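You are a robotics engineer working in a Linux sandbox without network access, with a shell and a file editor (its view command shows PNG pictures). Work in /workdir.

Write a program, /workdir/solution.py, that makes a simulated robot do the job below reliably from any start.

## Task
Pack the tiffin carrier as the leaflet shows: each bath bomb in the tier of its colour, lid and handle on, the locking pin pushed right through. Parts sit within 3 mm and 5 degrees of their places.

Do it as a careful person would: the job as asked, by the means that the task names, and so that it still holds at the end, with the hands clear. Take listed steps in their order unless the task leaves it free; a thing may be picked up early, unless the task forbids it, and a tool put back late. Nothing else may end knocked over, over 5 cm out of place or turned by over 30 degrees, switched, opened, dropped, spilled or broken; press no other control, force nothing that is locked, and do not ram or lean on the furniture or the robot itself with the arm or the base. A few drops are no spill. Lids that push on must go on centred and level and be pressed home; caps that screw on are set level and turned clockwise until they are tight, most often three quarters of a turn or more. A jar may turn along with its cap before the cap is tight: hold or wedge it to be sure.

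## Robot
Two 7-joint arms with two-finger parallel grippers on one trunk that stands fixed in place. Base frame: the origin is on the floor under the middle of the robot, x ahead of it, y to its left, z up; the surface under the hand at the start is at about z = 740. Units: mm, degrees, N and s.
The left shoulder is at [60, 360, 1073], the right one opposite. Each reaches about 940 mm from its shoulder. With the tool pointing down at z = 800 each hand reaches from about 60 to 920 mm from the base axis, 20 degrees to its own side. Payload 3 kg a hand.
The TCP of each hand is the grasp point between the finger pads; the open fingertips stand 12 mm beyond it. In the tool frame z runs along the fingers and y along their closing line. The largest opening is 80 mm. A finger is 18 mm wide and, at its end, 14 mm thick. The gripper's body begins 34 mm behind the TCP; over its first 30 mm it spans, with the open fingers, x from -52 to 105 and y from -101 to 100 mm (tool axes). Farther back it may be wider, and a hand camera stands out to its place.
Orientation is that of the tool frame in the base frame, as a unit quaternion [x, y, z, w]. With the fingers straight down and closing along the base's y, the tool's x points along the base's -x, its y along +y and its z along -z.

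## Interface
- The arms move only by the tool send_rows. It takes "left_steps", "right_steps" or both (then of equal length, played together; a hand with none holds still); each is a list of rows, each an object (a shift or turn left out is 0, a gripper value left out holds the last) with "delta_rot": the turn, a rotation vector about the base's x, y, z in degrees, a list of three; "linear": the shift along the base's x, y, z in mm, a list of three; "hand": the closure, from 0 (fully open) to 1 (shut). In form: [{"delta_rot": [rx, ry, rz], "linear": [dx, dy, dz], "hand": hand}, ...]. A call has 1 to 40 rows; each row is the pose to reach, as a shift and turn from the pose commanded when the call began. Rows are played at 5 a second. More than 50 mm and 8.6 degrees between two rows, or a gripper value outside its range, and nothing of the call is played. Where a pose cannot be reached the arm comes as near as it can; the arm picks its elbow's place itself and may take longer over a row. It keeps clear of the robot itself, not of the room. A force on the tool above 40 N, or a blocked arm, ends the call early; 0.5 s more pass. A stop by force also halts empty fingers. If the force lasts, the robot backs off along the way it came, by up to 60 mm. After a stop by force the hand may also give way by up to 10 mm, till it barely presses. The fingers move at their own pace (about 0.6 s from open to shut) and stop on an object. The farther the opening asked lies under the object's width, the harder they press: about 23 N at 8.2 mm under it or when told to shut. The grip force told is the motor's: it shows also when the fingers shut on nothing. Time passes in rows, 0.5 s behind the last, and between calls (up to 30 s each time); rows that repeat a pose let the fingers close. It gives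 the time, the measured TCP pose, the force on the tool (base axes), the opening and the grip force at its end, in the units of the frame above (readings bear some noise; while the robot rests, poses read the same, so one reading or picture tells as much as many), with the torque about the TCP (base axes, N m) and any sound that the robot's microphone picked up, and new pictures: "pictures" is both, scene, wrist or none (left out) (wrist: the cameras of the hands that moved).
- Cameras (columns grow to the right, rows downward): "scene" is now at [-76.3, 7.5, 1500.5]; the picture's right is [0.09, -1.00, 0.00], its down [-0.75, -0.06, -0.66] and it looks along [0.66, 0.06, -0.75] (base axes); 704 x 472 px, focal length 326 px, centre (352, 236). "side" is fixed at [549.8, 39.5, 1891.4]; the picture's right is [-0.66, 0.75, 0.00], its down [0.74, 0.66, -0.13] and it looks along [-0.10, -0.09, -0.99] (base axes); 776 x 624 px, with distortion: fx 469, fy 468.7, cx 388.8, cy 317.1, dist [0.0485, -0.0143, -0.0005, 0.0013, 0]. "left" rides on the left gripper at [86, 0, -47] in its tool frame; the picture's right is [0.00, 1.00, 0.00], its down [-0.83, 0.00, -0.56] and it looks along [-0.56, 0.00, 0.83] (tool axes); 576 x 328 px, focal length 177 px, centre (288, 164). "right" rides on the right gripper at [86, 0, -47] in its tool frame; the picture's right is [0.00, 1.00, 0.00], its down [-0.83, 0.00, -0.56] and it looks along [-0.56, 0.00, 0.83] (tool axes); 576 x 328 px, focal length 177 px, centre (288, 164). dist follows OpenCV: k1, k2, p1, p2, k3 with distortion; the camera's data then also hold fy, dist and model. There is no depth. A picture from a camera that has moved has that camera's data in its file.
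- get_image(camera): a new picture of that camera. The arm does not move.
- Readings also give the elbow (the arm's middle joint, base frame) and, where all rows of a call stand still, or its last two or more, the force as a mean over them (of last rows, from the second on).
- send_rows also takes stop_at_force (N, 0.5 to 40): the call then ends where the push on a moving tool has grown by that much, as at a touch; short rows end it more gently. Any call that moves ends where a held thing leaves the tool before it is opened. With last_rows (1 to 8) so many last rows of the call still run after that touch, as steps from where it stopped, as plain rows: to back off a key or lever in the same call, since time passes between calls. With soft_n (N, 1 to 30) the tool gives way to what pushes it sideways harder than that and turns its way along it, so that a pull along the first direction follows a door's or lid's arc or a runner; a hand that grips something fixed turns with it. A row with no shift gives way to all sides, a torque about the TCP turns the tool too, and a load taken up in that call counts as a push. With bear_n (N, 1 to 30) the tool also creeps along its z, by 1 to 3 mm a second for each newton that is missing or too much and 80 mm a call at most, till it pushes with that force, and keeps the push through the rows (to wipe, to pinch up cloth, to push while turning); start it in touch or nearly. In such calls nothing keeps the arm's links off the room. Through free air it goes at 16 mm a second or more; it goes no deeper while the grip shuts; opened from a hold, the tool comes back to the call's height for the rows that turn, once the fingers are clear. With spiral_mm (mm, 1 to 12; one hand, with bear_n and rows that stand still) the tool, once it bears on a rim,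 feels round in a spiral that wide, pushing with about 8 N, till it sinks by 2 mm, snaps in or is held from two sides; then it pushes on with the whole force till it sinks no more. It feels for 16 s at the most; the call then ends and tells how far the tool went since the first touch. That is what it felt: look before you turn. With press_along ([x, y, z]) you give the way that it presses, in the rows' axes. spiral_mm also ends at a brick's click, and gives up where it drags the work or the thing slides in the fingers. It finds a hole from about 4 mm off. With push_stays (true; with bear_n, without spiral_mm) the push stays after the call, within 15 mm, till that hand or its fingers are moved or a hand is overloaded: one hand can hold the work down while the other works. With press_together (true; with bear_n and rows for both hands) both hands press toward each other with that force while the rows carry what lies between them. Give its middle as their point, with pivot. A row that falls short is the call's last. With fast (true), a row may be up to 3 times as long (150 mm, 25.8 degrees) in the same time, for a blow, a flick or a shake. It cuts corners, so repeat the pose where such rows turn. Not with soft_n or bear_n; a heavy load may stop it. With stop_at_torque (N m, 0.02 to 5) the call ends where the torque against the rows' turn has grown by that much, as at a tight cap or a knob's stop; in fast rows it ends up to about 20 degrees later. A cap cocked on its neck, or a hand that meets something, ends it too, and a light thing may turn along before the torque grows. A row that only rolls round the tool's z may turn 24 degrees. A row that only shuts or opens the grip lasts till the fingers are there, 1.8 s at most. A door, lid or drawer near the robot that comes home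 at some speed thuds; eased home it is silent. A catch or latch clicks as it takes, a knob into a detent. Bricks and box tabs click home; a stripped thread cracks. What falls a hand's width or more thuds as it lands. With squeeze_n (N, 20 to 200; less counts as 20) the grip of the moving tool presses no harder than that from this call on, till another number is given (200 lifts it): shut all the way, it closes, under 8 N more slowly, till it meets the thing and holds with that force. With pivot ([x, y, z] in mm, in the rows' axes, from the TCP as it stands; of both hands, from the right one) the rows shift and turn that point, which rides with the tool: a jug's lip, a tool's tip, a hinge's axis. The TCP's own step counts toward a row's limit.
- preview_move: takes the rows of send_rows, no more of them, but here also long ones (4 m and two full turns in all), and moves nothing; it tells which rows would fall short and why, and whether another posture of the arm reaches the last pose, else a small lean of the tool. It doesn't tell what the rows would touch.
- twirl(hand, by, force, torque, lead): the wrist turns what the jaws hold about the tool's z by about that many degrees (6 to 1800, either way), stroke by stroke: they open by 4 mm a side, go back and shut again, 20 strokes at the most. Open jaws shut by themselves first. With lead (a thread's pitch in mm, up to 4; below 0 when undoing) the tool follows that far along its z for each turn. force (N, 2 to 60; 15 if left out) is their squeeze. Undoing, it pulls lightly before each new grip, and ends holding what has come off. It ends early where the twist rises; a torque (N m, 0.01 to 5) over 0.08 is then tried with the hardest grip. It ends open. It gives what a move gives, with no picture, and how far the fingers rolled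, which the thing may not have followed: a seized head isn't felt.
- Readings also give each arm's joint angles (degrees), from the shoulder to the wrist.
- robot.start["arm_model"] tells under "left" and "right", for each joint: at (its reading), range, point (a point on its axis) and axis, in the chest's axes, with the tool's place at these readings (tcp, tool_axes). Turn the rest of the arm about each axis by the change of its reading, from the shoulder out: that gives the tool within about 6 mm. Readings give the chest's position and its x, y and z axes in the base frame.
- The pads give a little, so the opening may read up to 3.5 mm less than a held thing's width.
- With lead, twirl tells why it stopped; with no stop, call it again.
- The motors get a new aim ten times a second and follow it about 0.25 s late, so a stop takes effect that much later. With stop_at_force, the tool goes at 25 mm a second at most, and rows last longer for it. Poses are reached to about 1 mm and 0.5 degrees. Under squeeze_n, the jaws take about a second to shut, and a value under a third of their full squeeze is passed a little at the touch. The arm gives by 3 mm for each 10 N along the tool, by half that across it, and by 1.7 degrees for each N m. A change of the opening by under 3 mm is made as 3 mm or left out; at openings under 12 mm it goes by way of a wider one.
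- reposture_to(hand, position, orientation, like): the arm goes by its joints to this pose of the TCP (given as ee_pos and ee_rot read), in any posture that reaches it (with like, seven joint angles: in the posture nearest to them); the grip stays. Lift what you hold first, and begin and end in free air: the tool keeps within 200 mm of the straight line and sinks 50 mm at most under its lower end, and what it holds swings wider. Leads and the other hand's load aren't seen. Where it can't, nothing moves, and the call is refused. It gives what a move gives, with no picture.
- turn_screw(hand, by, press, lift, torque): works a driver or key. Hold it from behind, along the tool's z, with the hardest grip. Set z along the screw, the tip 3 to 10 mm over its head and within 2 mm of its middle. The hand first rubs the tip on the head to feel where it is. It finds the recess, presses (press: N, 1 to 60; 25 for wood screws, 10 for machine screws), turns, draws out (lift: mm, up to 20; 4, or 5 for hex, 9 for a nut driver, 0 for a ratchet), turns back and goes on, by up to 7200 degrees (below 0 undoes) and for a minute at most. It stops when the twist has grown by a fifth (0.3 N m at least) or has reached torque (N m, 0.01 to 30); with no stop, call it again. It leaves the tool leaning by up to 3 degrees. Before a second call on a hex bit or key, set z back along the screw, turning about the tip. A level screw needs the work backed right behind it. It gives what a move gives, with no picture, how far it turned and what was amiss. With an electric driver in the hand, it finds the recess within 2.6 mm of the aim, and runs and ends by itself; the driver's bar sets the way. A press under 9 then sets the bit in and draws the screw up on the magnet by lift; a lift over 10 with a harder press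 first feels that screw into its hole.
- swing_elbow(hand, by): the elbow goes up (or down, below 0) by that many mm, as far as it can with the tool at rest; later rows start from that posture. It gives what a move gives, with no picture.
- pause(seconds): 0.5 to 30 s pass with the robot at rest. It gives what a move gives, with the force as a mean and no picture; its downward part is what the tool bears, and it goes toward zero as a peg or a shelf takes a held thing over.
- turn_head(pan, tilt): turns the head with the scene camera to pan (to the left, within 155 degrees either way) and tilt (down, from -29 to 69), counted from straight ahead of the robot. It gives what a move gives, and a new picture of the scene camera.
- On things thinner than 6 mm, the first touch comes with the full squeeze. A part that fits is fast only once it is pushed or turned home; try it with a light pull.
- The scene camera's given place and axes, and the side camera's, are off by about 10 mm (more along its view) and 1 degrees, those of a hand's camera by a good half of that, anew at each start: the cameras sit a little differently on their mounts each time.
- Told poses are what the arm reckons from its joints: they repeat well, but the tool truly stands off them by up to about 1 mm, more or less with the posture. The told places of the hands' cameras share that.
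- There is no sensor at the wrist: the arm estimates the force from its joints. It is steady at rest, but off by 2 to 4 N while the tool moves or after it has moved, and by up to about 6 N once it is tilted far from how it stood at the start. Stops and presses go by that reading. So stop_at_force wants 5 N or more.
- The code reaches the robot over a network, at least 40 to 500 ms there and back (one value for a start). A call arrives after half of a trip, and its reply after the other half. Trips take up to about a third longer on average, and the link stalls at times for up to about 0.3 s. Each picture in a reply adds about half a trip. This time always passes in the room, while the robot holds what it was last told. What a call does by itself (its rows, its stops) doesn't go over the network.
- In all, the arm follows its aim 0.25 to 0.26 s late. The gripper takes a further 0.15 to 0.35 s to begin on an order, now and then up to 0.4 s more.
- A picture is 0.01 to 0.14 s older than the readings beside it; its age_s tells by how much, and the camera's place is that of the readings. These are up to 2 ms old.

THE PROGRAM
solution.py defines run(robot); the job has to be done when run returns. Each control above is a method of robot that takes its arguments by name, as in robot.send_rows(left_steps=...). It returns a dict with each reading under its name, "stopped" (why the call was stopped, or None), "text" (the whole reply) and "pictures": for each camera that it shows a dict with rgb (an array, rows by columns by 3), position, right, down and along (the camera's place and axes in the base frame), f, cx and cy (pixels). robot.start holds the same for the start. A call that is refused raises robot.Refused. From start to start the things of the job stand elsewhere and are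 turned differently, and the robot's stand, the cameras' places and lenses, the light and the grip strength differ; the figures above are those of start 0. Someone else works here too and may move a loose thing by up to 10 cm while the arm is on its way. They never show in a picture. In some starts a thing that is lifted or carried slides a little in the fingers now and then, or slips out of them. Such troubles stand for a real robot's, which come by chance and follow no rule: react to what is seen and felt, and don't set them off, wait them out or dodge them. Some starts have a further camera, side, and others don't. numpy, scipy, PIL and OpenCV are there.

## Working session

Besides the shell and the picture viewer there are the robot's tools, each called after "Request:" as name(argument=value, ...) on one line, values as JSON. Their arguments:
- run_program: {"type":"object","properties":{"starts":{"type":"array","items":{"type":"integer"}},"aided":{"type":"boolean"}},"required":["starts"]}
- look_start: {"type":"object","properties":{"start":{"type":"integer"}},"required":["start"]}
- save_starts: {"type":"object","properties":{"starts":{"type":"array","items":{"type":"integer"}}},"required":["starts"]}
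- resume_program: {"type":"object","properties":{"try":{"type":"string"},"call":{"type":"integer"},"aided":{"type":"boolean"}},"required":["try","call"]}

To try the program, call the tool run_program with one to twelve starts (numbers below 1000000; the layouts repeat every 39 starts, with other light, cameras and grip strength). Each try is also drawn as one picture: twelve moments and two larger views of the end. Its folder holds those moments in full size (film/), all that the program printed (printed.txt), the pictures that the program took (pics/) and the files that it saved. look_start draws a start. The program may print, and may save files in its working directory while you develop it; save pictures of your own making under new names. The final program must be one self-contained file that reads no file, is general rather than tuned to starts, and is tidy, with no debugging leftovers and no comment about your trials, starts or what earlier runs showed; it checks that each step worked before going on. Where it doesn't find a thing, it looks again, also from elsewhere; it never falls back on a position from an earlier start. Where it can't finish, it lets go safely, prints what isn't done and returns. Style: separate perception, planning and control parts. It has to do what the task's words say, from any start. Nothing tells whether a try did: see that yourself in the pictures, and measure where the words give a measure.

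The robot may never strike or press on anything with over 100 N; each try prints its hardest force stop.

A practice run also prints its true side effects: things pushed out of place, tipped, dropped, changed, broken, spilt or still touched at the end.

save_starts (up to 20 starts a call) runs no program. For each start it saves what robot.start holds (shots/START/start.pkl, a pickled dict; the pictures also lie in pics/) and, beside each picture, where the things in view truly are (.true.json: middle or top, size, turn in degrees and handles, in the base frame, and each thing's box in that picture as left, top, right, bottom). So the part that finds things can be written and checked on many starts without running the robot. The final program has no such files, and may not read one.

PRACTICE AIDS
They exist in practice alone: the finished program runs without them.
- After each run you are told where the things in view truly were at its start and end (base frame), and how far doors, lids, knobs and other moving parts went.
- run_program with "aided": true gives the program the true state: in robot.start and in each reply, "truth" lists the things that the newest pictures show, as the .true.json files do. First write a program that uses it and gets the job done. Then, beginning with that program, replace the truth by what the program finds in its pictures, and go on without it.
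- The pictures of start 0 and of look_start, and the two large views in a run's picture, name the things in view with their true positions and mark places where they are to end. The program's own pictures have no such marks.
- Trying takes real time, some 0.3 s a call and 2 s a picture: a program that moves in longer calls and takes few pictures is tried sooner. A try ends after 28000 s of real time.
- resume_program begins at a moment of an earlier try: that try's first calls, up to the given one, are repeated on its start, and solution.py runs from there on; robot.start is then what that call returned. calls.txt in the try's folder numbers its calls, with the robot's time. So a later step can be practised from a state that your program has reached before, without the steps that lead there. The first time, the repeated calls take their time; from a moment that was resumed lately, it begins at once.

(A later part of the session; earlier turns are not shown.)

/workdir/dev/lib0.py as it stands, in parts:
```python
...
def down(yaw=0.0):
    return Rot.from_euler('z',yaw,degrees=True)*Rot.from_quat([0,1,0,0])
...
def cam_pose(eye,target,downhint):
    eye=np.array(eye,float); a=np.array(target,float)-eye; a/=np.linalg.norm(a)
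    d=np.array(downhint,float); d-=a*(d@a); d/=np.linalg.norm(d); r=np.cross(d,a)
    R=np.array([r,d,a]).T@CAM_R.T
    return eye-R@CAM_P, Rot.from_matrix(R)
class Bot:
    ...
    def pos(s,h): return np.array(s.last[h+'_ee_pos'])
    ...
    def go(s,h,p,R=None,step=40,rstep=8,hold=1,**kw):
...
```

Request:
run_program(starts=[0], aided=true)

```text
start 0: the program ran to its end; ended at 42 s after 19 calls; force stops 0; side effects: none; picture: runs/003_start0/film.png
truly, at the start (base frame, mm): tiffin frame middle [644.0, 48.0, 834.0], turned 86.0 degrees; green tier middle [724.0, 439.0, 759.0], turned -61.0 degrees; green bath bomb middle [449.0, -9.0, 751.0], turned -10.0 degrees; yellow tier middle [525.0, 249.0, 759.0], turned -100.0 degrees; yellow bath bomb middle [452.0, -192.0, 751.0], turned 158.0 degrees; pink tier middle [652.0, 247.0, 759.0], turned 175.0 degrees; pink bath bomb middle [386.0, -90.0, 751.0], turned -137.0 degrees; blue tier middle [539.0, 418.0, 759.0], turned -142.0 degrees; blue bath bomb middle [531.0, -39.0, 751.0], turned -112.0 degrees; tiffin lid middle [536.0, -355.0, 755.0], turned 97.0 degrees; tiffin handle middle [593.0, -155.0, 786.0], turned -79.0 degrees; locking pin middle [552.0, -167.0, 763.0], turned -79.0 degrees; handle rest middle [574.0, -159.0, 752.0], turned -79.0 degrees; leaflet middle [869.0, 126.0, 873.0], turned -97.0 degrees
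truly, at the end (base frame, mm): tiffin frame middle [644.0, 48.0, 834.0], turned 86.0 degrees; green tier middle [724.0, 439.0, 759.0], turned -61.0 degrees; green bath bomb middle [449.0, -9.0, 751.0], turned -10.0 degrees; yellow tier middle [525.0, 249.0, 759.0], turned -100.0 degrees; yellow bath bomb middle [452.0, -192.0, 751.0], turned 158.0 degrees; pink tier middle [652.0, 247.0, 759.0], turned 175.0 degrees; pink bath bomb middle [386.0, -90.0, 751.0], turned -137.0 degrees; blue tier middle [539.0, 418.0, 759.0], turned -142.0 degrees; blue bath bomb middle [531.0, -39.0, 751.0], turned -112.0 degrees; tiffin lid middle [536.0, -355.0, 755.0], turned 97.0 degrees; tiffin handle middle [593.0, -155.0, 786.0], turned -79.0 degrees; locking pin middle [552.0, -167.0, 763.0], turned -79.0 degrees; handle rest middle [574.0, -159.0, 752.0], turned -79.0 degrees
 [452.0, -192.0, 751.0], 'size': [49.0, 49.0, 22.0], 'yaw': 158.0, 'tilt': 0, 'foot_top_z': [740.0, 762.0]}, 'pink tier': {'name': 'pink tier', 'centre': [652.0, 247.0, 759.0], 'size': [108.0, 88.0, 38.0], 'yaw': 175.0, 'tilt': 0, 'foot_top_z': [740.0, 778.0]}, 'pink bath bomb': {'name': 'pink bath bomb', 'centre': [386.0, -90.0, 751.0], 'size': [49.0, 49.0, 22.0], 'yaw': -137.0, 'tilt': 0, 'foot_top_z': [740.0, 762.0]}, 'blue tier': {'name': 'blue tier', 'centre': [539.0, 418.0, 759.0], 'size': [108.0, 88.0, 38.0], 'yaw': -142.0, 'tilt': 0, 'foot_top_z': [740.0, 778.0]}, 'blue bath bomb': {'name': 'blue bath bomb', 'centre': [531.0, -39.0, 751.0], 'size': [49.0, 49.0, 22.0], 'yaw': -112.0, 'tilt': 0, 'foot_top_z': [740.0, 762.0]}, 'tiffin lid': {'name': 'tiffin lid', 'centre': [536.0, -355.0, 755.0], 'size': [88.0, 88.0, 30.0], 'yaw': 97.0, 'tilt': 0, 'foot_top_z': [740.0, 770.0]}, 'tiffin handle': {'name':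 'tiffin handle', 'centre': [593.0, -155.0, 786.0], 'size': [106.0, 21.0, 76.0], 'yaw': -79.0, 'tilt': 0, 'foot_top_z': [748.0, 824.0]}, 'locking pin': {'name': 'locking pin', 'centre': [552.0, -167.0, 763.0], 'size': [139.0, 14.0, 14.0], 'yaw': -79.0, 'tilt': 0, 'foot_top_z': [755.0, 770.0]}, 'handle rest': {'name': 'handle rest', 'centre': [574.0, -159.0, 752.0], 'size': [130.0, 75.0, 24.0], 'yaw': -79.0, 'tilt': 0, 'foot_top_z': [740.0, 764.0]}, 'leaflet': {'name': 'leaflet', 'centre': [869.0, 126.0, 873.0], 'size': [420.0, 193.0, 265.0], 'yaw': -97.0, 'tilt': 0, 'foot_top_z': [740.0, 1005.0]}}
[ 736.  143. 1040.] [12.7, 21.7, 5.9, 99.0, -4.9, 42.7, 18.3]
clock: 3.6
left_ee_pos: [735.5, 142.9, 1039.2]
left_ee_rot: [0.023, 0.989, -0.032, 0.143]
left_contact_force: [0.4, 0.4, -0.2]
left_torque: [-0.01, 0.1, 0.06]
left_grip_width: 79.9
left_grasp_force: 0.1
left_joint angles: [12.7, 21.7, 5.9, 99.0, -4.9, 42.7, 18.3]
left_elbow: [247.0, 309.0, 1335.9]
right_ee_pos: [399.7, -350.0, 1080.1]
right_ee_rot: [0.0, 1.0, 0.0, 0.0]
right_contact_force: [-0.4, 2.2, -0.1]
right_torque: [-0.07, -0.17, 0.12]
right_grip_width: 79.9
right_grasp_force: 0.0
right_joint angles: [2.2, -38.4, -0.4, 153.0, -0.3, 65.4, 1.9]
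right_elbow: [-71.0, -366.2, 1371.9]
left joints allow a turn about the tool's z of: [250.0, -110.0]
chest position: [0.0, 0.0, 1073.0]
chest axes: [[1.0, -0.0001, 0.0], [0.0001, 1.0, 0.0], [0.0, 0.0, 1.0]]
head pan, tilt: [4.9, 48.8]
[ 796.  224. 1012.] [6.4, 29.6, 4.7, 91.4, -2.7, 40.6, 9.1]
[ 786.   51. 1015.] [19.8, 36.9, 4.7, 79.7, -7.5, 43.4, 23.7]
```

```bash
cd /workdir; ls runs/003_start0 runs/003_start0/pics | tr '\n' ' '; cat runs/003_start0/calls.txt | cut -c1-150; cat > dev/mont.py <<'E'
import sys
from PIL import Image, ImageDraw
# usage: mont.py out cols scale rot files...
out,cols,sc,rot=sys.argv[1],int(sys.argv[2]),float(sys.argv[3]),int(sys.argv[4])
ims=[]
for f in sys.argv[5:]:
    box=None
    if '@' in f: f,b=f.split('@'); box=tuple(int(x) for x in b.split(','))
    im=Image.open(f).convert('RGB')
    if box: im=im.crop(box)
    if rot: im=im.rotate(rot,expand=True)
    im=im.resize((int(im.width*sc),int(im.height*sc)),Image.BICUBIC)
    ImageDraw.Draw(im).text((2,2),'/'.join(f.split('/')[-3::2]),fill=(255,255,0)); ims.append(im)
w=max(i.width for i in ims); h=max(i.height for i in ims)
W=Image.new('RGB',(w*cols,h*((len(ims)+cols-1)//cols)))
for k,i in enumerate(ims): W.paste(i,(w*(k%cols),h*(k//cols)))
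W.save(out)
E
```

```text
runs/003_start0: calls.txt film film.png pics printed.txt solution.py  runs/003_start0/pics: 000_left.json 000_left.png 000_right.json 000_right.png 000_scene.json 000_scene.png 000_side.json 000_side.png 002_left.json 002_left.png 003_left.json 003_left.png 005_left.json 005_left.png 007_left.json 007_left.png 009_left.json 009_left.png 011_left.json 011_left.png 013_left.json 013_left.png 014_left.json 014_left.png 017_right.json 017_right.png 018_right.json 018_right.png 021_right.json 021_right.png 024_right.json 024_right.png 025_right.json 025_right.png 1 1.7 s send_rows
2 3.6 s send_rows
3 5.3 s send_rows
4 7.4 s send_rows
5 10.2 s send_rows
6 12.4 s send_rows
7 13.8 s send_rows
8 15.8 s send_rows
9 17.9 s send_rows
10 19.2 s send_rows
11 22.6 s send_rows
12 26.0 s send_rows
13 28.7 s send_rows
14 30.1 s send_rows
15 31.6 s send_rows
16 35.0 s send_rows
17 38.5 s send_rows
18 39.8 s send_rows
19 41.8 s send_rows
```

```bash
cd /workdir; P=runs/003_start0/pics; python3 dev/mont.py dev/a.png 1 3 180 $P/002_left.png@60,0,516,328;  python3 dev/mont.py dev/b.png 2 2.2 180 $P/003_left.png@80,0,496,328 $P/005_left.png@80,0,496,328
```

```text
(no output)
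```

View /workdir/dev/b.png

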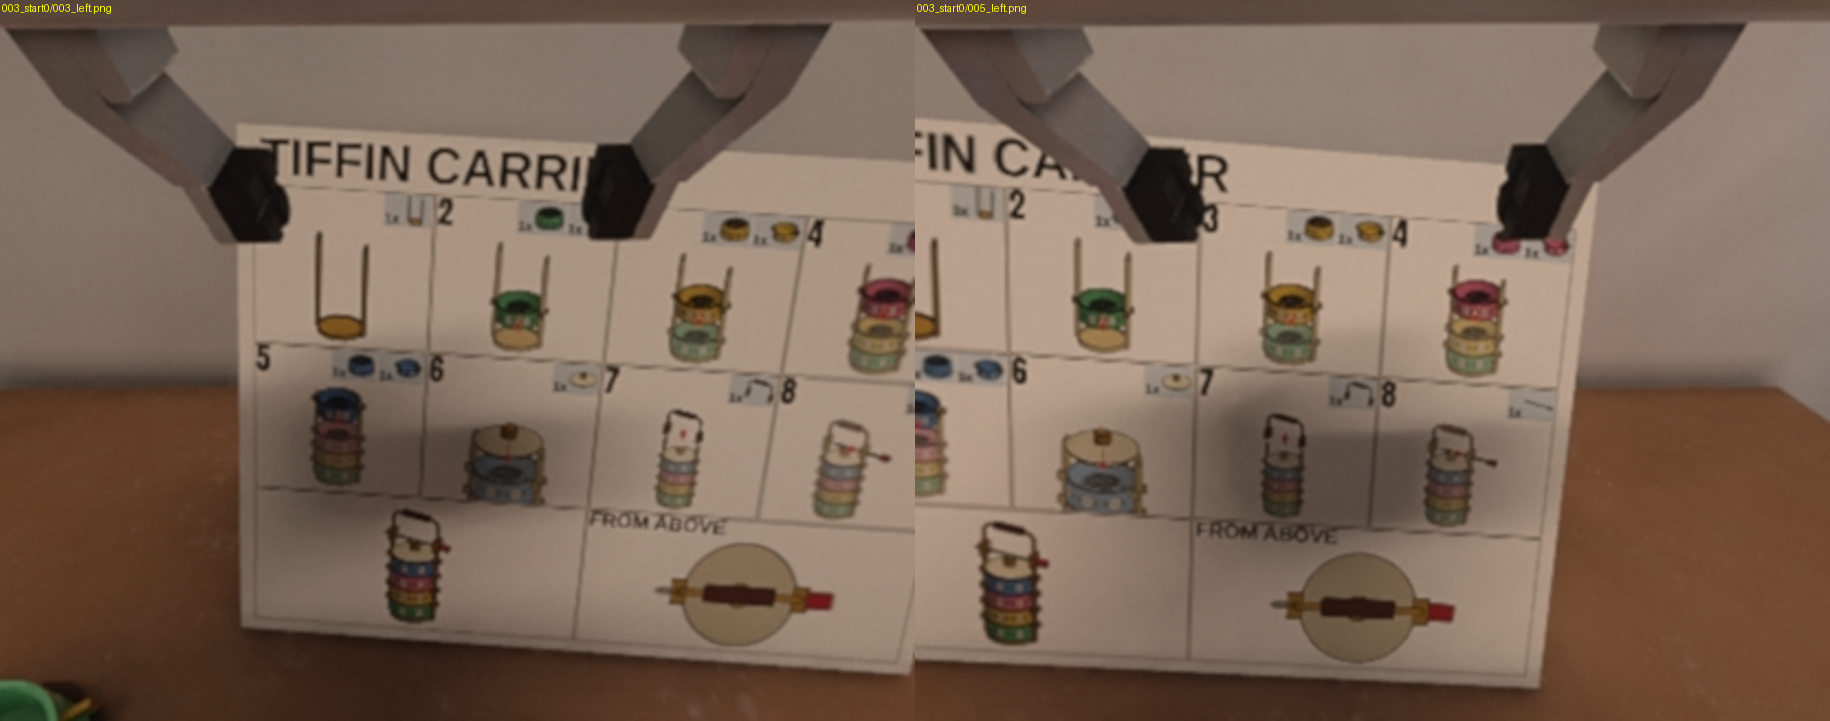

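```bash
cd /workdir; P=runs/003_start0/pics; python3 dev/mont.py dev/a.png 3 1.15 180 $P/007_left.png $P/009_left.png $P/011_left.png $P/013_left.png $P/014_left.png $P/017_right.png $P/018_right.png $P/021_right.png $P/024_right.png
```

```text
(no output)
```

View /workdir/dev/a.png

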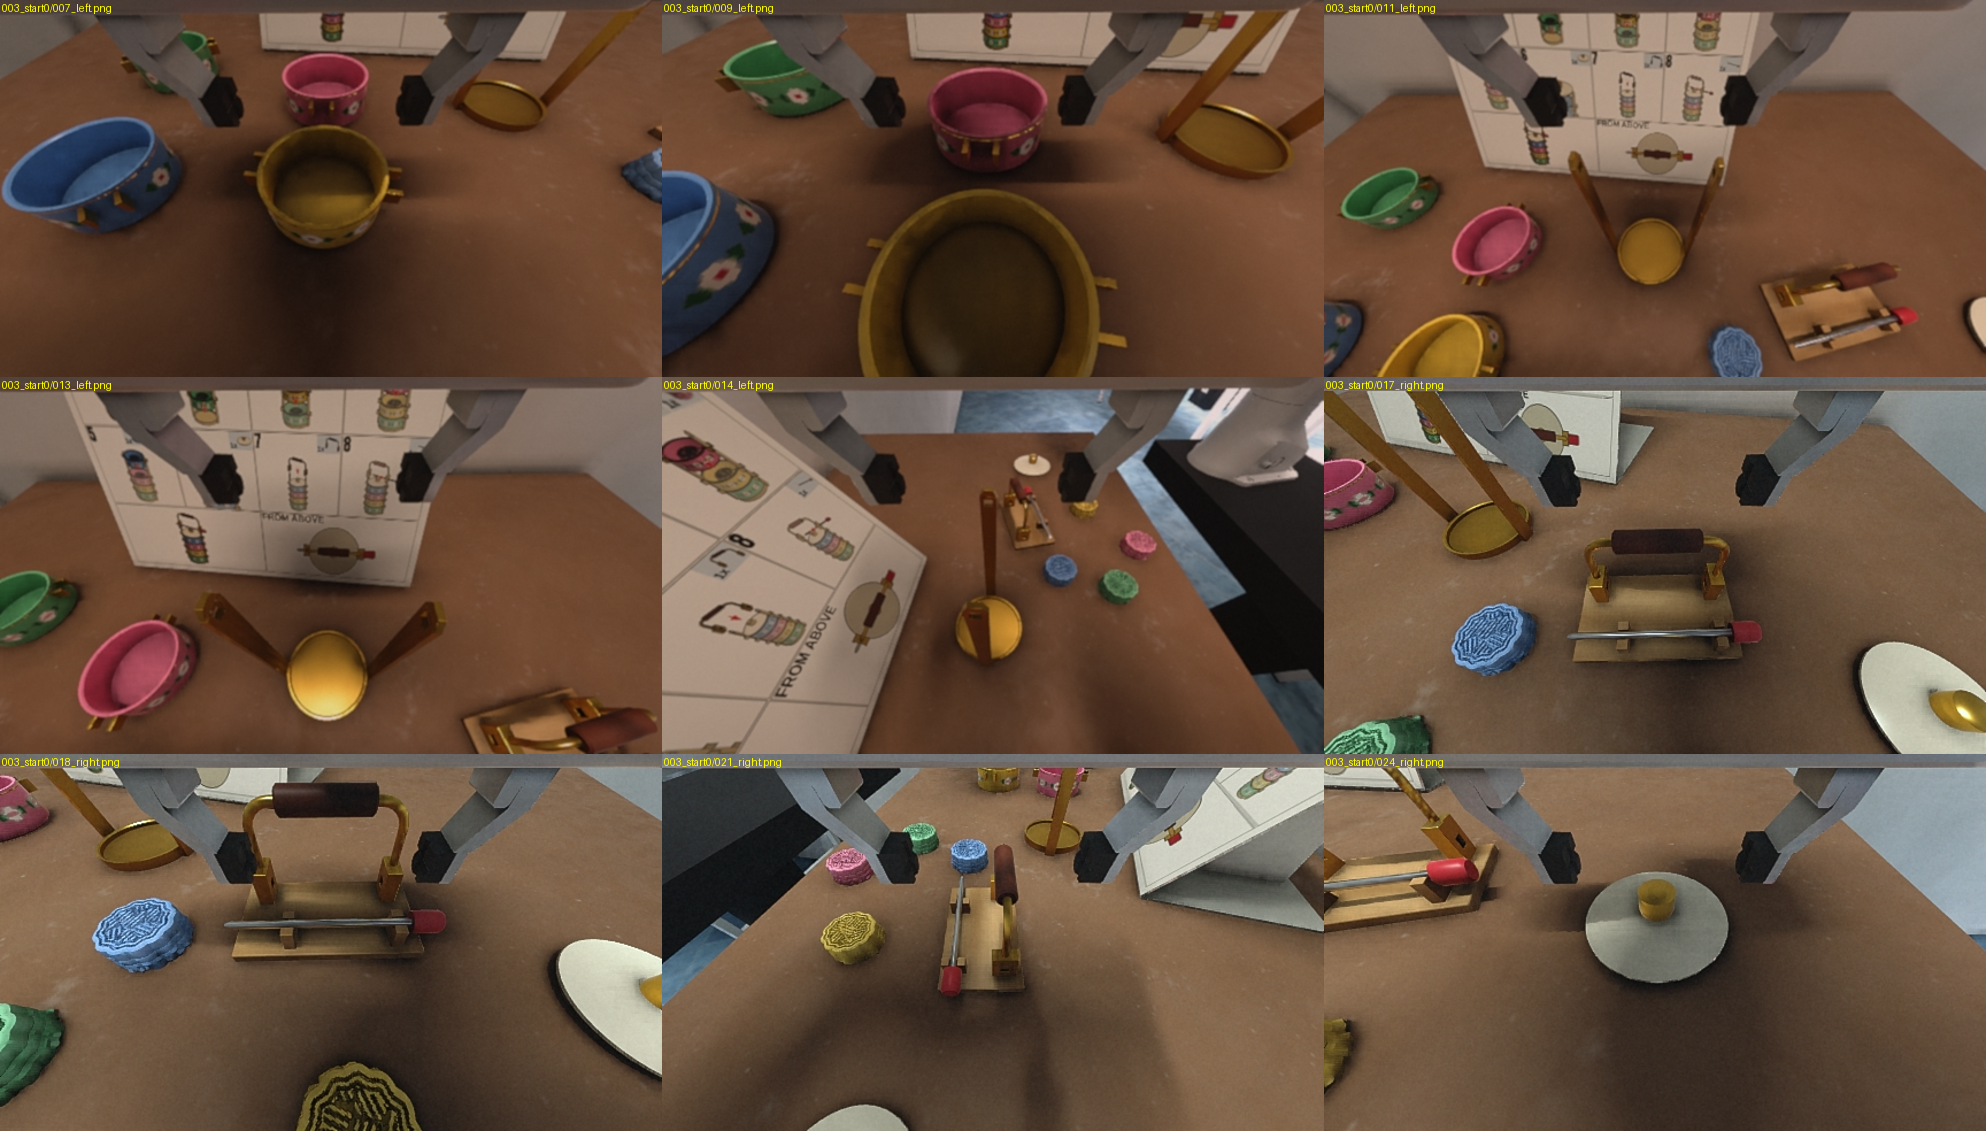

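```bash
cd /workdir; cat > dev/e2.py <<'E'
def run(robot):
    b=Bot(robot)
    def look(h,tg,az,el,dist,via=None):
        a=np.array([math.cos(math.radians(az))*math.cos(math.radians(el)),math.sin(math.radians(az))*math.cos(math.radians(el)),-math.sin(math.radians(el))])
        dn=np.array([math.cos(math.radians(az))*math.sin(math.radians(el)),math.sin(math.radians(az))*math.sin(math.radians(el)),math.cos(math.radians(el))])
        p,R=cam_pose(np.array(tg)-a*dist,tg,dn)
        if via:
            q=b.pos(h); b.go(h,[q[0],q[1],max(via,q[2])]); b.go(h,[p[0],p[1],max(via,p[2])],R)
        r=b.go(h,p,R,hold=2,pictures='wrist',step=25); print(tg,az,el,dist,np.round(p),r[h+'_joint angles'])
    print(robot.preview_move(left_steps=[{'linear':[400,0,0]},{'linear':[0,-100,0],'delta_rot':[0,0,170]}]))
    b.go('right',[400,-450,1080],down())
    # calibration views
    for az,el,d in [(0,60,260),(-45,80,240),(-90,60,260),(45,70,240),(0,90,230),(80,65,260),(-20,45,300)]:
        look('left',[560,300,760],az,el,d)
    # tier
    look('left',[525,249,778],-10,90,110,via=950)
    look('left',[532,292,768],-100,45,70,via=900)
    look('left',[532,292,768],-100,20,70)
    look('left',[532,292,768],-10,15,80,via=900)
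    look('left',[532,292,770],-10,70,55)
    look('left',[525,249,759],-10,10,120,via=900)
    # frame
    U=[647.3,95.9,915]
    look('left',U,-94,5,50,via=1020)
    look('left',U,-94,40,50)
    look('left',U,-50,20,50)
    look('left',U,-4,5,50)
    look('left',U,-4,60,50)
    look('left',[644,48,915],-4,10,100)
    look('left',[644,48,745],-4,20,150)
    b.go('left',[500,100,900]);b.go('left',[500,100,1050])
    b.go('left',[500,400,1050],down())
    for az,el,d in [(0,60,260),(-45,80,240),(-80,60,260),(45,70,240),(0,90,230),(90,65,260),(20,45,300)]:
        look('right',[480,-120,760],az,el,d)
    S=[602.2,-202.1,760]
    look('right',S,101,20,60,via=950)
    look('right',S,60,30,60)
    look('right',S,101,50,60)
    look('right',[593,-155,786],11,15,110,via=950)
    look('right',[563,-222,763],11,30,55)
    look('right',[541,-110,763],11,30,55)
    look('right',[552,-167,763],11,70,100,via=900)
    look('right',[536,-355,755],0,10,100,via=900)
    look('right',[536,-355,755],0,45,90)
    look('right',[452,-192,751],0,15,90,via=900)
    look('right',[452,-192,762],0,90,70,via=900)
E
cat dev/lib0.py dev/e2.py > solution.py
```

```text
(no output)
```

Request:
run_program(starts=[0], aided=true)

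```text
start 0: the program ran to its end; ended at 154 s after 65 calls; force stops 3, the hardest at 44 N; side effects: none; picture: runs/004_start0/film.png
truly, at the start (base frame, mm): tiffin frame middle [644.0, 48.0, 834.0], turned 86.0 degrees; green tier middle [724.0, 439.0, 759.0], turned -61.0 degrees; green bath bomb middle [449.0, -9.0, 751.0], turned -10.0 degrees; yellow tier middle [525.0, 249.0, 759.0], turned -100.0 degrees; yellow bath bomb middle [452.0, -192.0, 751.0], turned 158.0 degrees; pink tier middle [652.0, 247.0, 759.0], turned 175.0 degrees; pink bath bomb middle [386.0, -90.0, 751.0], turned -137.0 degrees; blue tier middle [539.0, 418.0, 759.0], turned -142.0 degrees; blue bath bomb middle [531.0, -39.0, 751.0], turned -112.0 degrees; tiffin lid middle [536.0, -355.0, 755.0], turned 97.0 degrees; tiffin handle middle [593.0, -155.0, 786.0], turned -79.0 degrees; locking pin middle [552.0, -167.0, 763.0], turned -79.0 degrees; handle rest middle [574.0, -159.0, 752.0], turned -79.0 degrees; leaflet middle [869.0, 126.0, 873.0], turned -97.0 degrees
truly, at the end (base frame, mm): tiffin frame middle [644.0, 47.0, 834.0], turned 86.0 degrees; green tier middle [724.0, 439.0, 759.0], turned -61.0 degrees; green bath bomb middle [449.0, -9.0, 751.0], turned -10.0 degrees; yellow tier middle [554.0, 240.0, 784.0], turned -100.0 degrees; yellow bath bomb middle [452.0, -192.0, 751.0], turned 158.0 degrees; pink tier middle [652.0, 247.0, 759.0], turned 175.0 degrees; pink bath bomb middle [386.0, -90.0, 751.0], turned -137.0 degrees; blue tier middle [539.0, 418.0, 759.0], turned -142.0 degrees; blue bath bomb middle [522.0, -11.0, 751.0], turned -115.0 degrees; tiffin lid middle [483.0, -431.0, 755.0], turned 97.0 degrees; tiffin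 handle middle [595.0, -83.0, 785.0], turned -75.0 degrees; locking pin middle [536.0, -106.0, 763.0], turned -75.0 degrees; handle rest middle [557.0, -95.0, 752.0], turned -75.0 degrees
.4] -> [629.3  49.5 933.7] stopped in row 4 (left hand): the force on the tool passed its limit at 44 N (the readings are from after the stop); the commanded pose is now the measured one
[644, 48, 745] -4 20 150 [600.  51. 808.] [102.4, 62.9, -70.3, 118.4, 96.6, 18.9, -30.2]
[480, -120, 760] 0 60 260 [ 432. -120.  932.] [13.6, -3.4, 18.6, 144.7, 5.4, 42.4, 28.2]
[480, -120, 760] -45 80 240 [ 492. -132.  918.] [8.2, 8.9, 13.4, 131.5, 25.3, 52.9, 48.9]
[480, -120, 760] -80 60 260 [472. -73. 932.] [18.9, 3.7, 15.2, 137.5, 4.8, 37.1, 110.1]
[480, -120, 760] 45 70 240 [ 473. -127.  919.] [12.1, 7.9, 18.5, 131.4, -7.6, 55.1, -9.2]
[480, -120, 760] 0 90 230 [ 525. -120.  903.] [10.7, 27.1, 13.2, 106.1, 7.7, 79.0, 20.8]
[480, -120, 760] 90 65 260 [ 480. -153.  935.] [7.9, 0.7, 20.6, 139.0, -12.2, 45.3, -52.3]
[480, -120, 760] 20 45 300 [ 368. -161.  942.] [12.3, -24.4, 25.9, 167.3, 17.7, 25.2, 1.5]
go right [ 594.4 -162.   792.6] -> [ 595.7 -162.7  796.1] None
[602.2, -202.1, 760] 101 20 60 [ 594. -162.  793.] [18.1, 32.9, -4.9, 117.4, 59.4, 45.7, -135.9]
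go right [ 625.2 -162.3  785. ] -> [ 626.8 -168.   792.2] None
[602.2, -202.1, 760] 60 30 60 [ 625. -162.  785.] [25.7, 33.4, -5.1, 119.5, 73.5, 19.4, -106.9]
go right [ 592.3 -151.4  767.8] -> [ 619.9 -165.7  791.3] stopped in row 4 (right hand): the force on the tool passed its limit at 44 N (the readings are from after the stop); the commanded pose is now the measured one
[602.2, -202.1, 760] 101 50 60 [ 592. -151.  768.] [31.1, 33.4, -11.4, 119.6, 58.3, 24.5, -104.9]
[593, -155, 786] 11 15 110 [ 583. -157.  835.] [76.2, 38.9, -46.6, 123.6, 147.8, 10.5, -111.6]
[563, -222, 763] 11 30 55 [ 612. -212.  785.] [40.7, 36.9, -15.5, 119.8, 100.5, 0.9, -80.8]
[541, -110, 763] 11 30 55 [ 590. -100.  785.] [53.6, 39.2, -16.2, 120.5, 77.2, -3.3, -45.7]
[552, -167, 763] 11 70 100 [ 589. -160.  790.] [62.1, 47.4, -45.1, 108.7, 41.6, 58.5, -17.0]
[536, -355, 755] 0 10 100 [ 531. -355.  801.] [85.5, 59.3, -64.3, 146.2, 156.1, 40.0, -101.8]
[536, -355, 755] 0 45 90 [ 566. -355.  788.] [67.8, 49.2, -58.4, 133.0, 84.8, 35.6, -54.9]
[452, -192, 751] 0 15 90 [ 461. -192.  795.] [115.6, 65.5, -60.4, 144.9, 147.0, 22.5, -65.8]
go right [ 496.6 -192.   744.7] -> [ 498.3 -192.1  754.9] stopped in row 9 (right hand): the force on the tool passed its limit at 44 N (the readings are from after the stop); the commanded pose is now the measured one
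[452, -192, 762] 0 90 70 [ 497. -192.  745.] [64.8, 54.0, -49.7, 111.9, 48.2, 78.1, -15.2]
```

```bash
cd /workdir; head -c 3800 runs/004_start0/printed.txt; P=runs/004_start0/pics; ls $P/*.png | xargs -n1 basename | tr '\n' ' '; L=($(ls $P/*_left.png)); python3 dev/mont.py dev/a.png 3 1.15 180 ${L[@]:8:12}
```

```text
{'stopped': None, 'text': 'left hand would fall short: row 1, 2 (row 1: the arm is stretched; short by 183.0 mm and 0.0 degrees; another posture of the arm reaches the last pose)', 'left hand would fall short': 'row 1, 2 (row 1: the arm is stretched; short by 183.0 mm and 0.0 degrees; another posture of the arm reaches the last pose)', 'truth': [{'name': 'tiffin frame', 'centre': [644.0, 48.0, 834.0], 'size': [99.0, 88.0, 188.0], 'yaw': 86.0, 'tilt': 0, 'foot_top_z': [740.0, 928.0]}, {'name': 'green tier', 'centre': [724.0, 439.0, 759.0], 'size': [108.0, 88.0, 38.0], 'yaw': -61.0, 'tilt': 0, 'foot_top_z': [740.0, 778.0]}, {'name': 'green bath bomb', 'centre': [449.0, -9.0, 751.0], 'size': [49.0, 49.0, 22.0], 'yaw': -10.0, 'tilt': 0, 'foot_top_z': [740.0, 762.0]}, {'name': 'yellow tier', 'centre': [525.0, 249.0, 759.0], 'size': [108.0, 88.0, 38.0], 'yaw': -100.0, 'tilt': 0, 'foot_top_z': [740.0, 778.0]}, {'name': 'yellow bath bomb', 'centre': [452.0, -192.0, 751.0], 'size': [49.0, 49.0, 22.0], 'yaw': 158.0, 'tilt': 0, 'foot_top_z': [740.0, 762.0]}, {'name': 'pink tier', 'centre': [652.0, 247.0, 759.0], 'size': [108.0, 88.0, 38.0], 'yaw': 175.0, 'tilt': 0, 'foot_top_z': [740.0, 778.0]}, {'name': 'pink bath bomb', 'centre': [386.0, -90.0, 751.0], 'size': [49.0, 49.0, 22.0], 'yaw': -137.0, 'tilt': 0, 'foot_top_z': [740.0, 762.0]}, {'name': 'blue tier', 'centre': [539.0, 418.0, 759.0], 'size': [108.0, 88.0, 38.0], 'yaw': -142.0, 'tilt': 0, 'foot_top_z': [740.0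, 778.0]}, {'name': 'blue bath bomb', 'centre': [531.0, -39.0, 751.0], 'size': [49.0, 49.0, 22.0], 'yaw': -112.0, 'tilt': 0, 'foot_top_z': [740.0, 762.0]}, {'name': 'tiffin lid', 'centre': [536.0, -355.0, 755.0], 'size': [88.0, 88.0, 30.0], 'yaw': 97.0, 'tilt': 0, 'foot_top_z': [740.0, 770.0]}, {'name': 'tiffin handle', 'centre': [593.0, -155.0, 786.0], 'size': [106.0, 21.0, 76.0], 'yaw': -79.0, 'tilt': 0, 'foot_top_z': [748.0, 824.0]}, {'name': 'locking pin', 'centre': [552.0, -167.0, 763.0], 'size': [139.0, 14.0, 14.0], 'yaw': -79.0, 'tilt': 0, 'foot_top_z': [755.0, 770.0]}, {'name': 'handle rest', 'centre': [574.0, -159.0, 752.0], 'size': [130.0, 75.0, 24.0], 'yaw': -79.0, 'tilt': 0, 'foot_top_z': [740.0, 764.0]}, {'name': 'leaflet', 'centre': [869.0, 126.0, 873.0], 'size': [420.0, 193.0, 265.0], 'yaw': -97.0, 'tilt': 0, 'foot_top_z': [740.0, 1005.0]}], 'pictures': {}}
[560, 300, 760] 0 60 260 [512. 300. 932.] [4.8, -0.9, 2.6, 141.8, 0.7, 43.3, 7.1]
[560, 300, 760] -45 80 240 [572. 288. 918.] [7.3, 17.7, 5.2, 116.6, -15.5, 67.4, -24.0]
[560, 300, 760] -90 60 260 [560. 348. 932.] [-3.7, 4.0, 5.9, 136.4, -7.7, 39.9, -81.9]
[560, 300, 760] 45 70 240 [553. 293. 919.] [3.6, 9.0, 1.4, 130.3, 13.6, 50.8, 40.3]
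[560, 300, 760] 0 90 230 [605. 300. 903.] [1.4, 32.3, 4.4, 96.0, 1.0, 85.9, 5.6]
[560, 300, 760] 80 65 260 [554. 268. 935.] [9.2, 4.2, -0.5, 135.5, 14.0, 41.2, 78.0]
[560, 300, 760] -20 45 300 [448. 341. 942.] [11.7, -18.5, -10.6, 163.6, 0.7, 24.6, -19.2]
[525, 249, 778] -10 90 110 [569. 241. 801.] [14.1, 38.7, -1.8, 102.3, 2.8, 73.4, 0.8]
go left [524.4 248.9 787.3] -> [526.2 249.  791.9] None
[532, 292, 768] -100 45 70 [524. 249. 787.] [3.1, 21.8, 9.5, 139.6, 21.0, 19.6, -108.0]
go left [526.5 261.  804. ] -> [524.6 260.6 798.9] None
[532, 292, 768] -100 20 70 [527. 261. 804.] [-22.8, 25.8, 26.2, 135.0, 45.0, 36.2, -138.8]
[532, 292, 768] -10 15 80 [550. 289. 809.] [40.1, 24.0, -27.4, 135.2, 163.2, 18.2, -153.5]
[532, 292, 770] -10 70 55 [584. 283. 755.] [55.8, 50.7, -47.4, 115.0, 47.0, 53.8, -31.1]
[525, 249, 759] -10 10 120 [501. 253. 809.] [108.3, 69.4, -66.0, 150.2, 155.3, 42.0, -86.7]
[647.3, 95.9, 915] -94 5 50 [644.  55. 956.] [70.4, 47.3, -66.4, 106.9, 96.6, 86.4, -124.6]
[647.3, 95.9, 915] -94 40 50 [643.  39. 925.] [82.4, 59.7, -74.7, 100.1, 77.3, 75.7, -107.1]
[647.000_left.png 000_right.png 000_scene.png 000_side.png 003_left.png 004_left.png 006_left.png 007_left.png 009_left.png 010_left.png 012_left.png 016_left.png 020_left.png 021_left.png 025_left.png 027_left.png 031_left.png 036_left.png 037_left.png 038_left.png 040_left.png 041_left.png 043_left.png 044_left.png 049_right.png 051_right.png 052_right.png 053_right.png 055_right.png 056_right.png 058_right.png 062_right.png 063_right.png 064_right.png 068_right.png 070_right.png 071_right.png 075_right.png 078_right.png 080_right.png 083_right.png 087_right.png 
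```

View /workdir/dev/a.png

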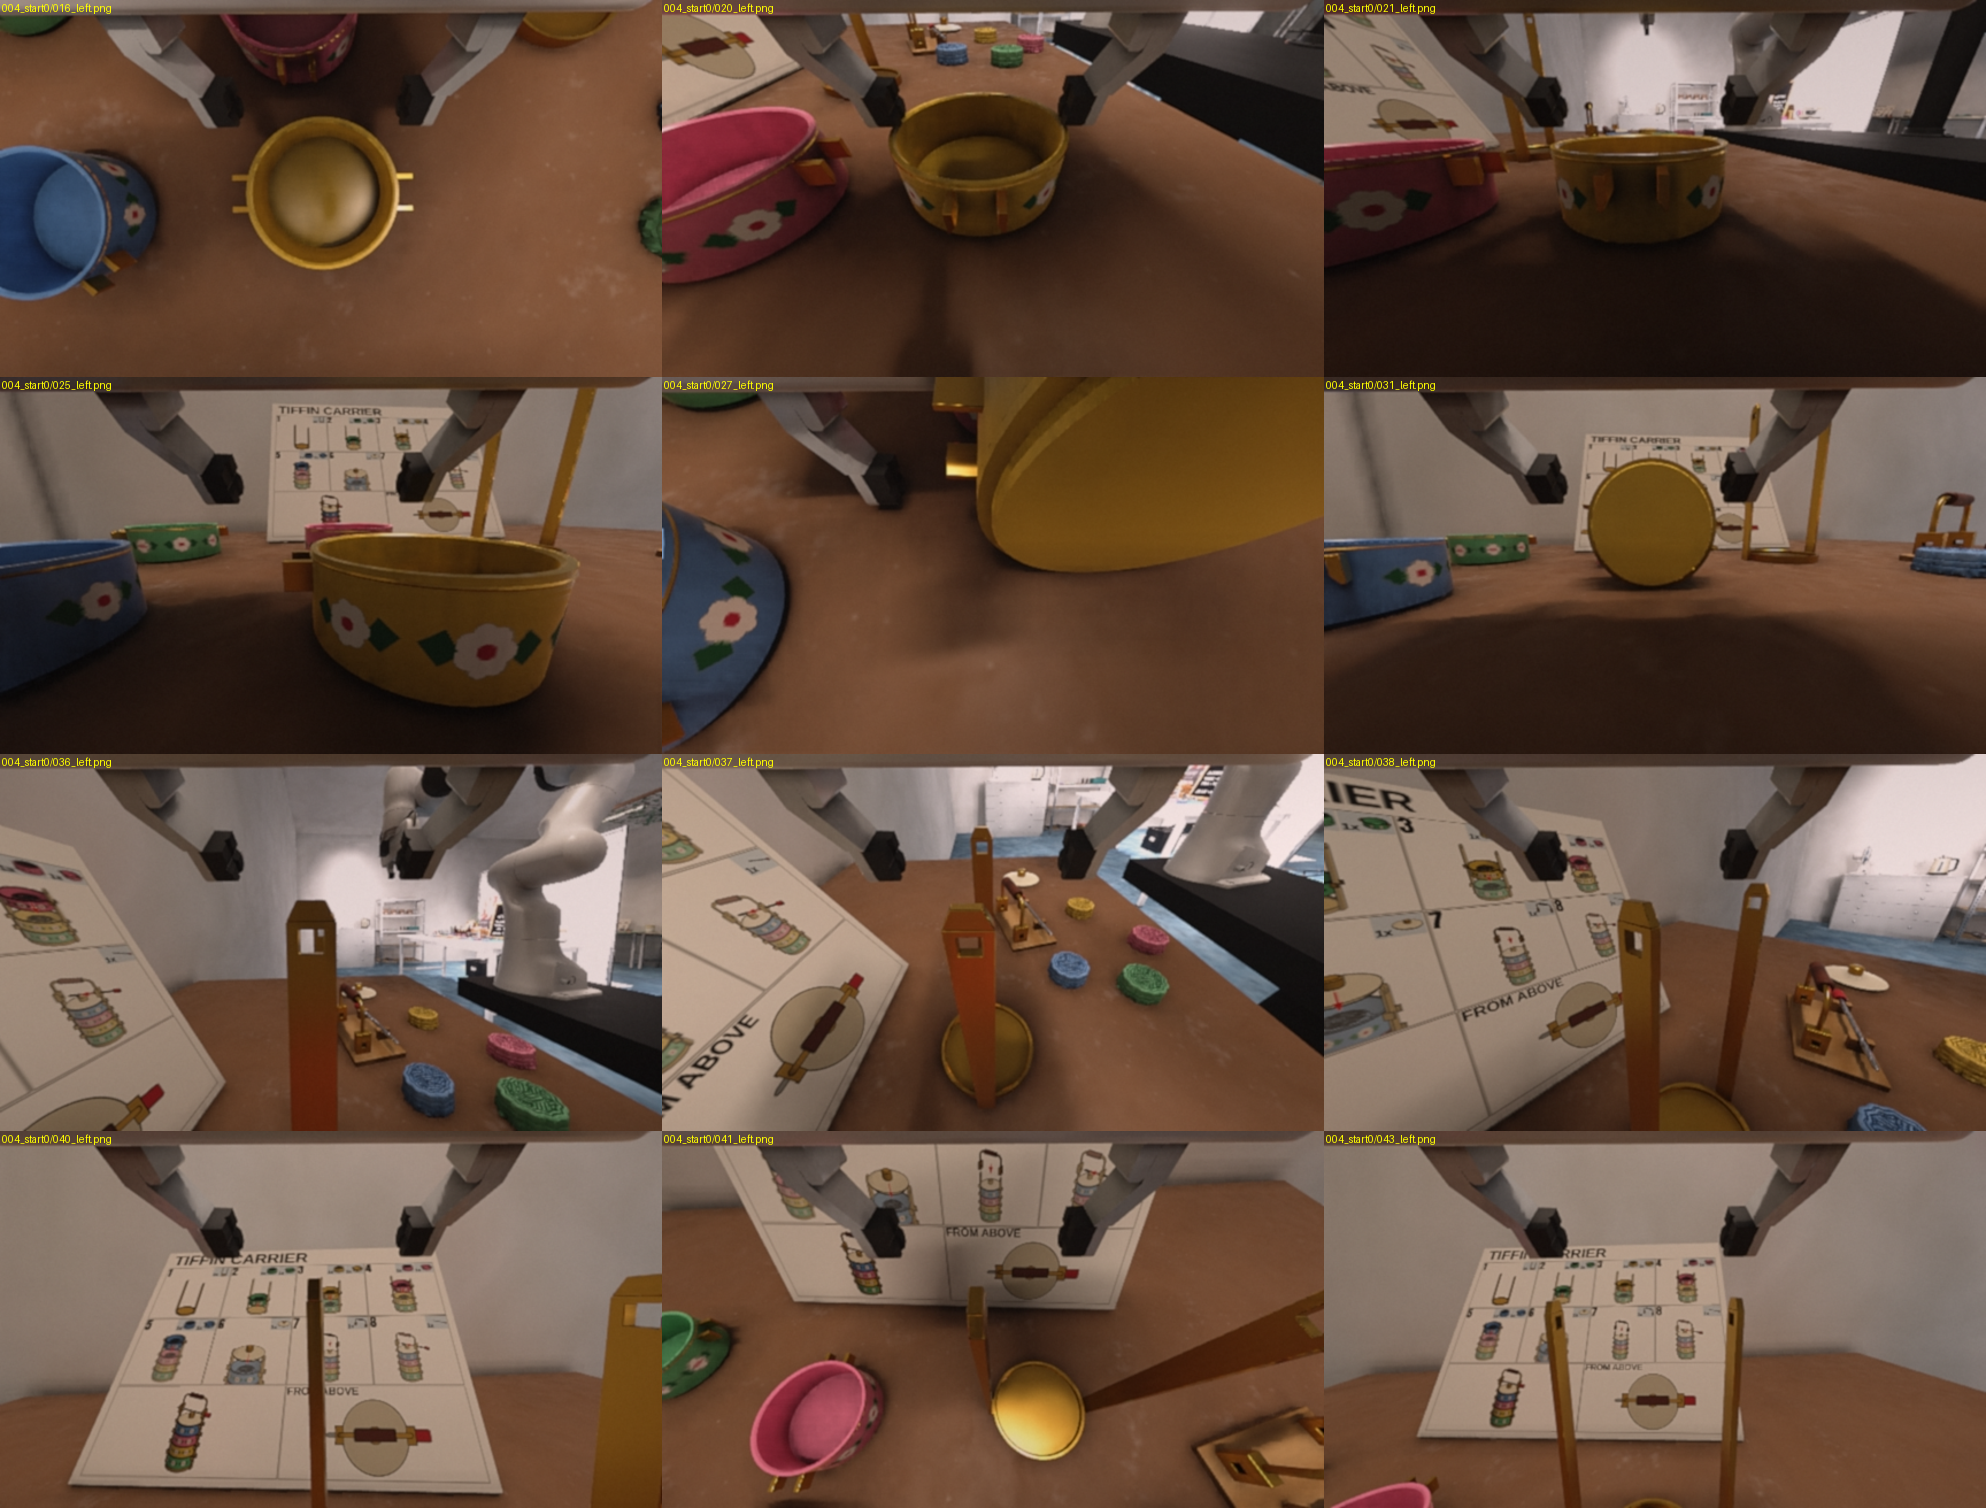

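```bash
cd /workdir; P=runs/004_start0/pics; L=($(ls $P/*_right.png)); python3 dev/mont.py dev/a.png 3 1.15 180 $P/044_left.png ${L[@]:8:11}
```

```text
(no output)
```

View /workdir/dev/a.png

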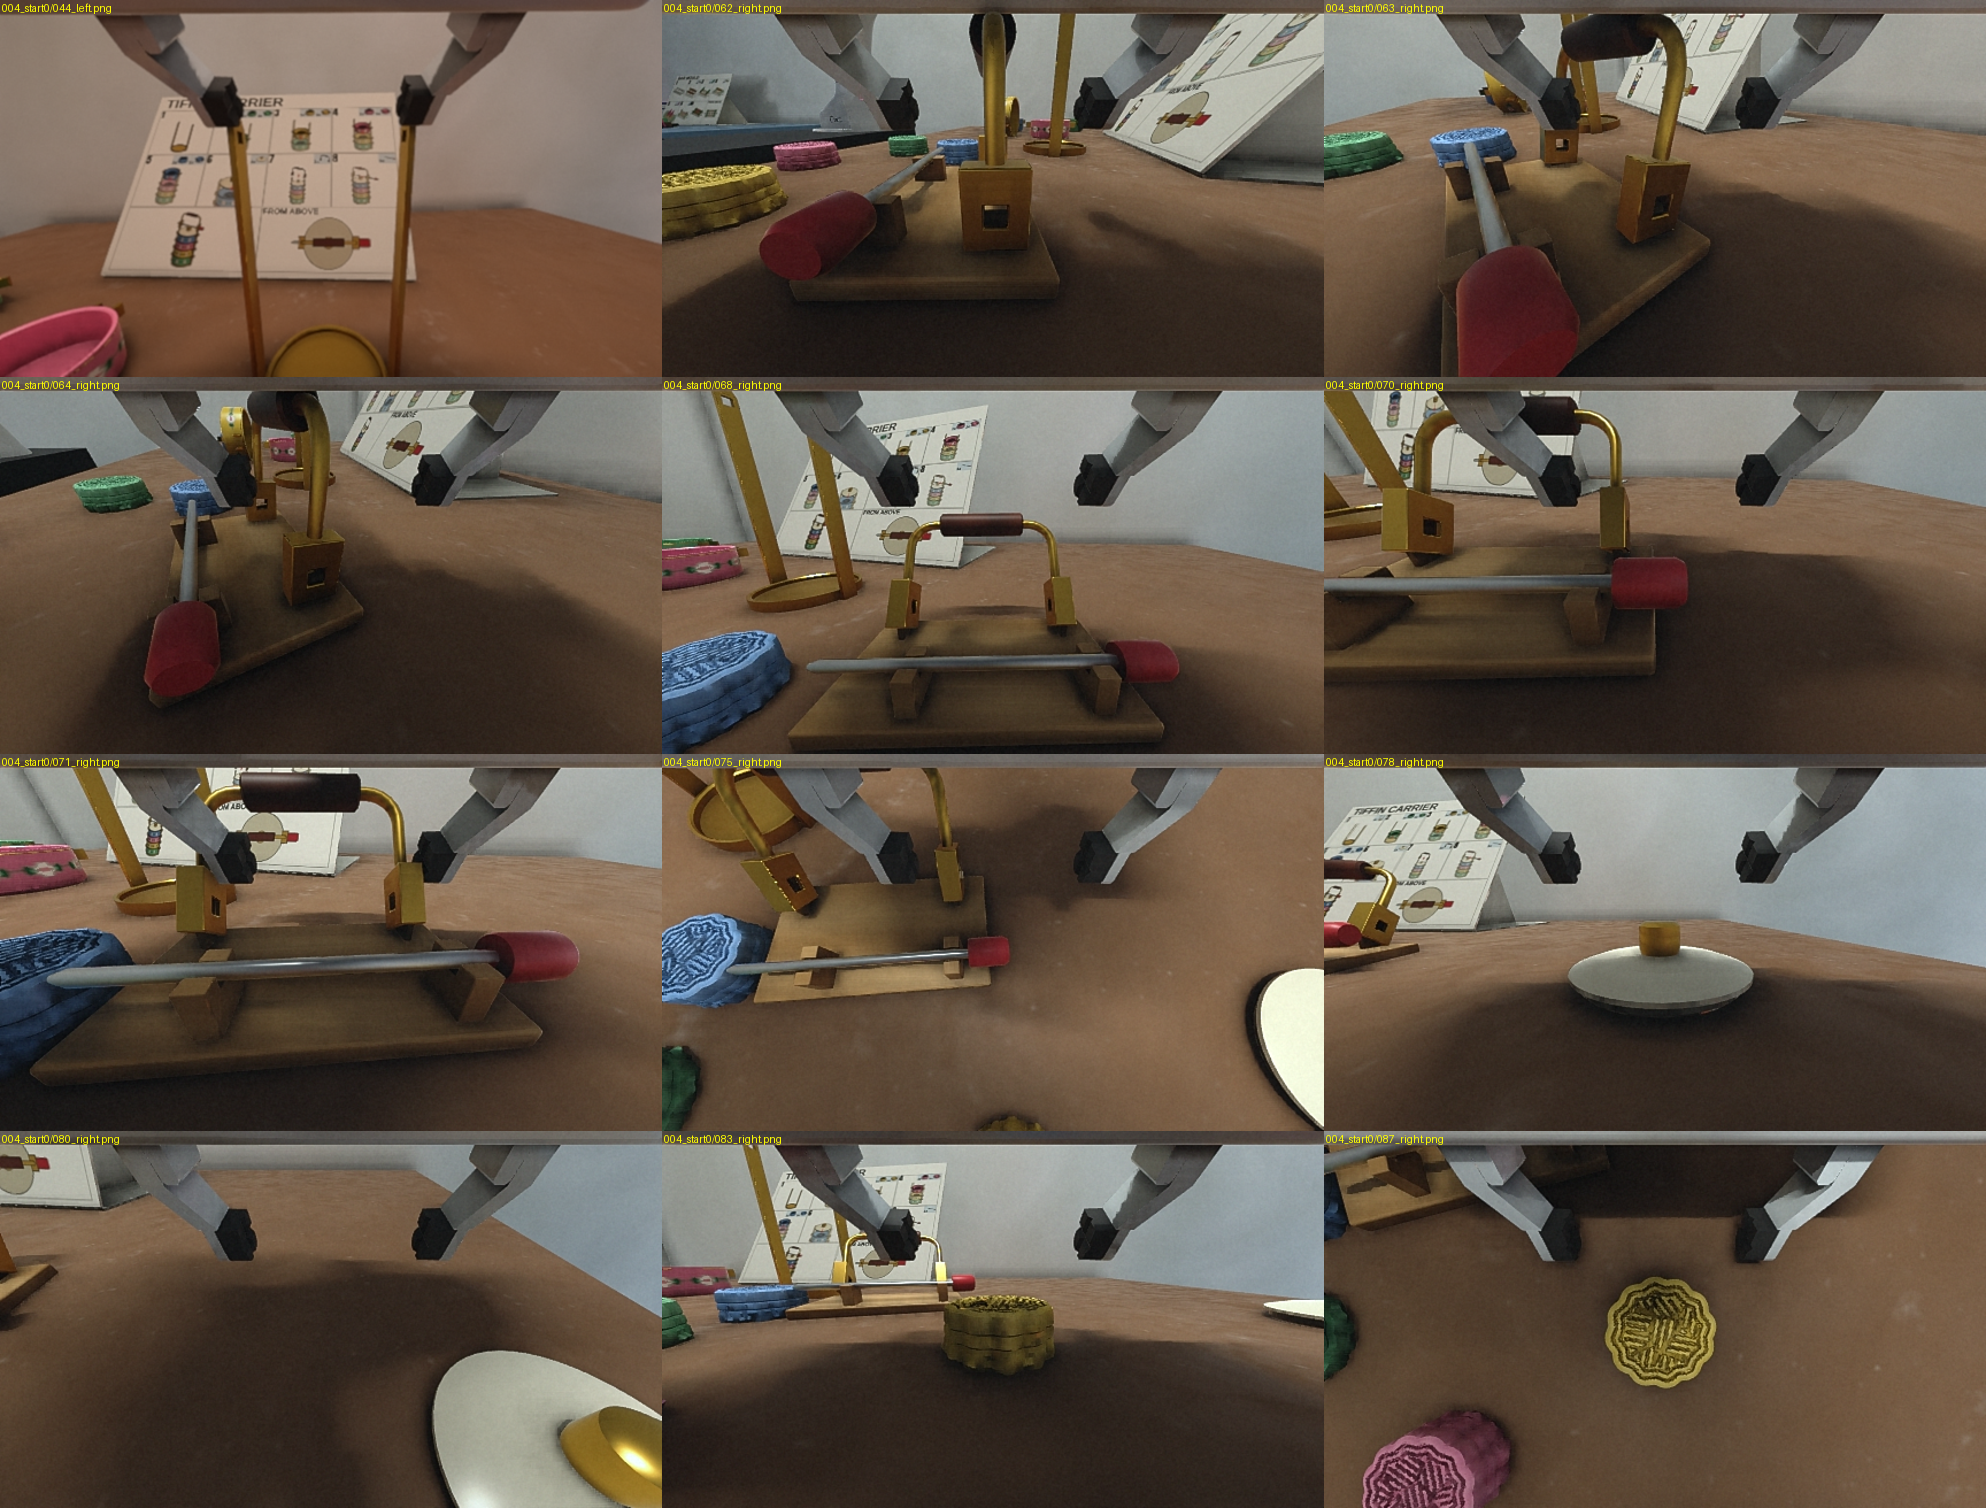

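```bash
cd /workdir; python3 dev/mont.py dev/a.png 5 0.85 180 $(for s in 1 2 3 4 5 6 8 11 13 16 18 21 24 26 27 29 30 33 36 37; do echo shots/$s/pics/000_right.png@110,0,576,230; done)
```

```text
(no output)
```

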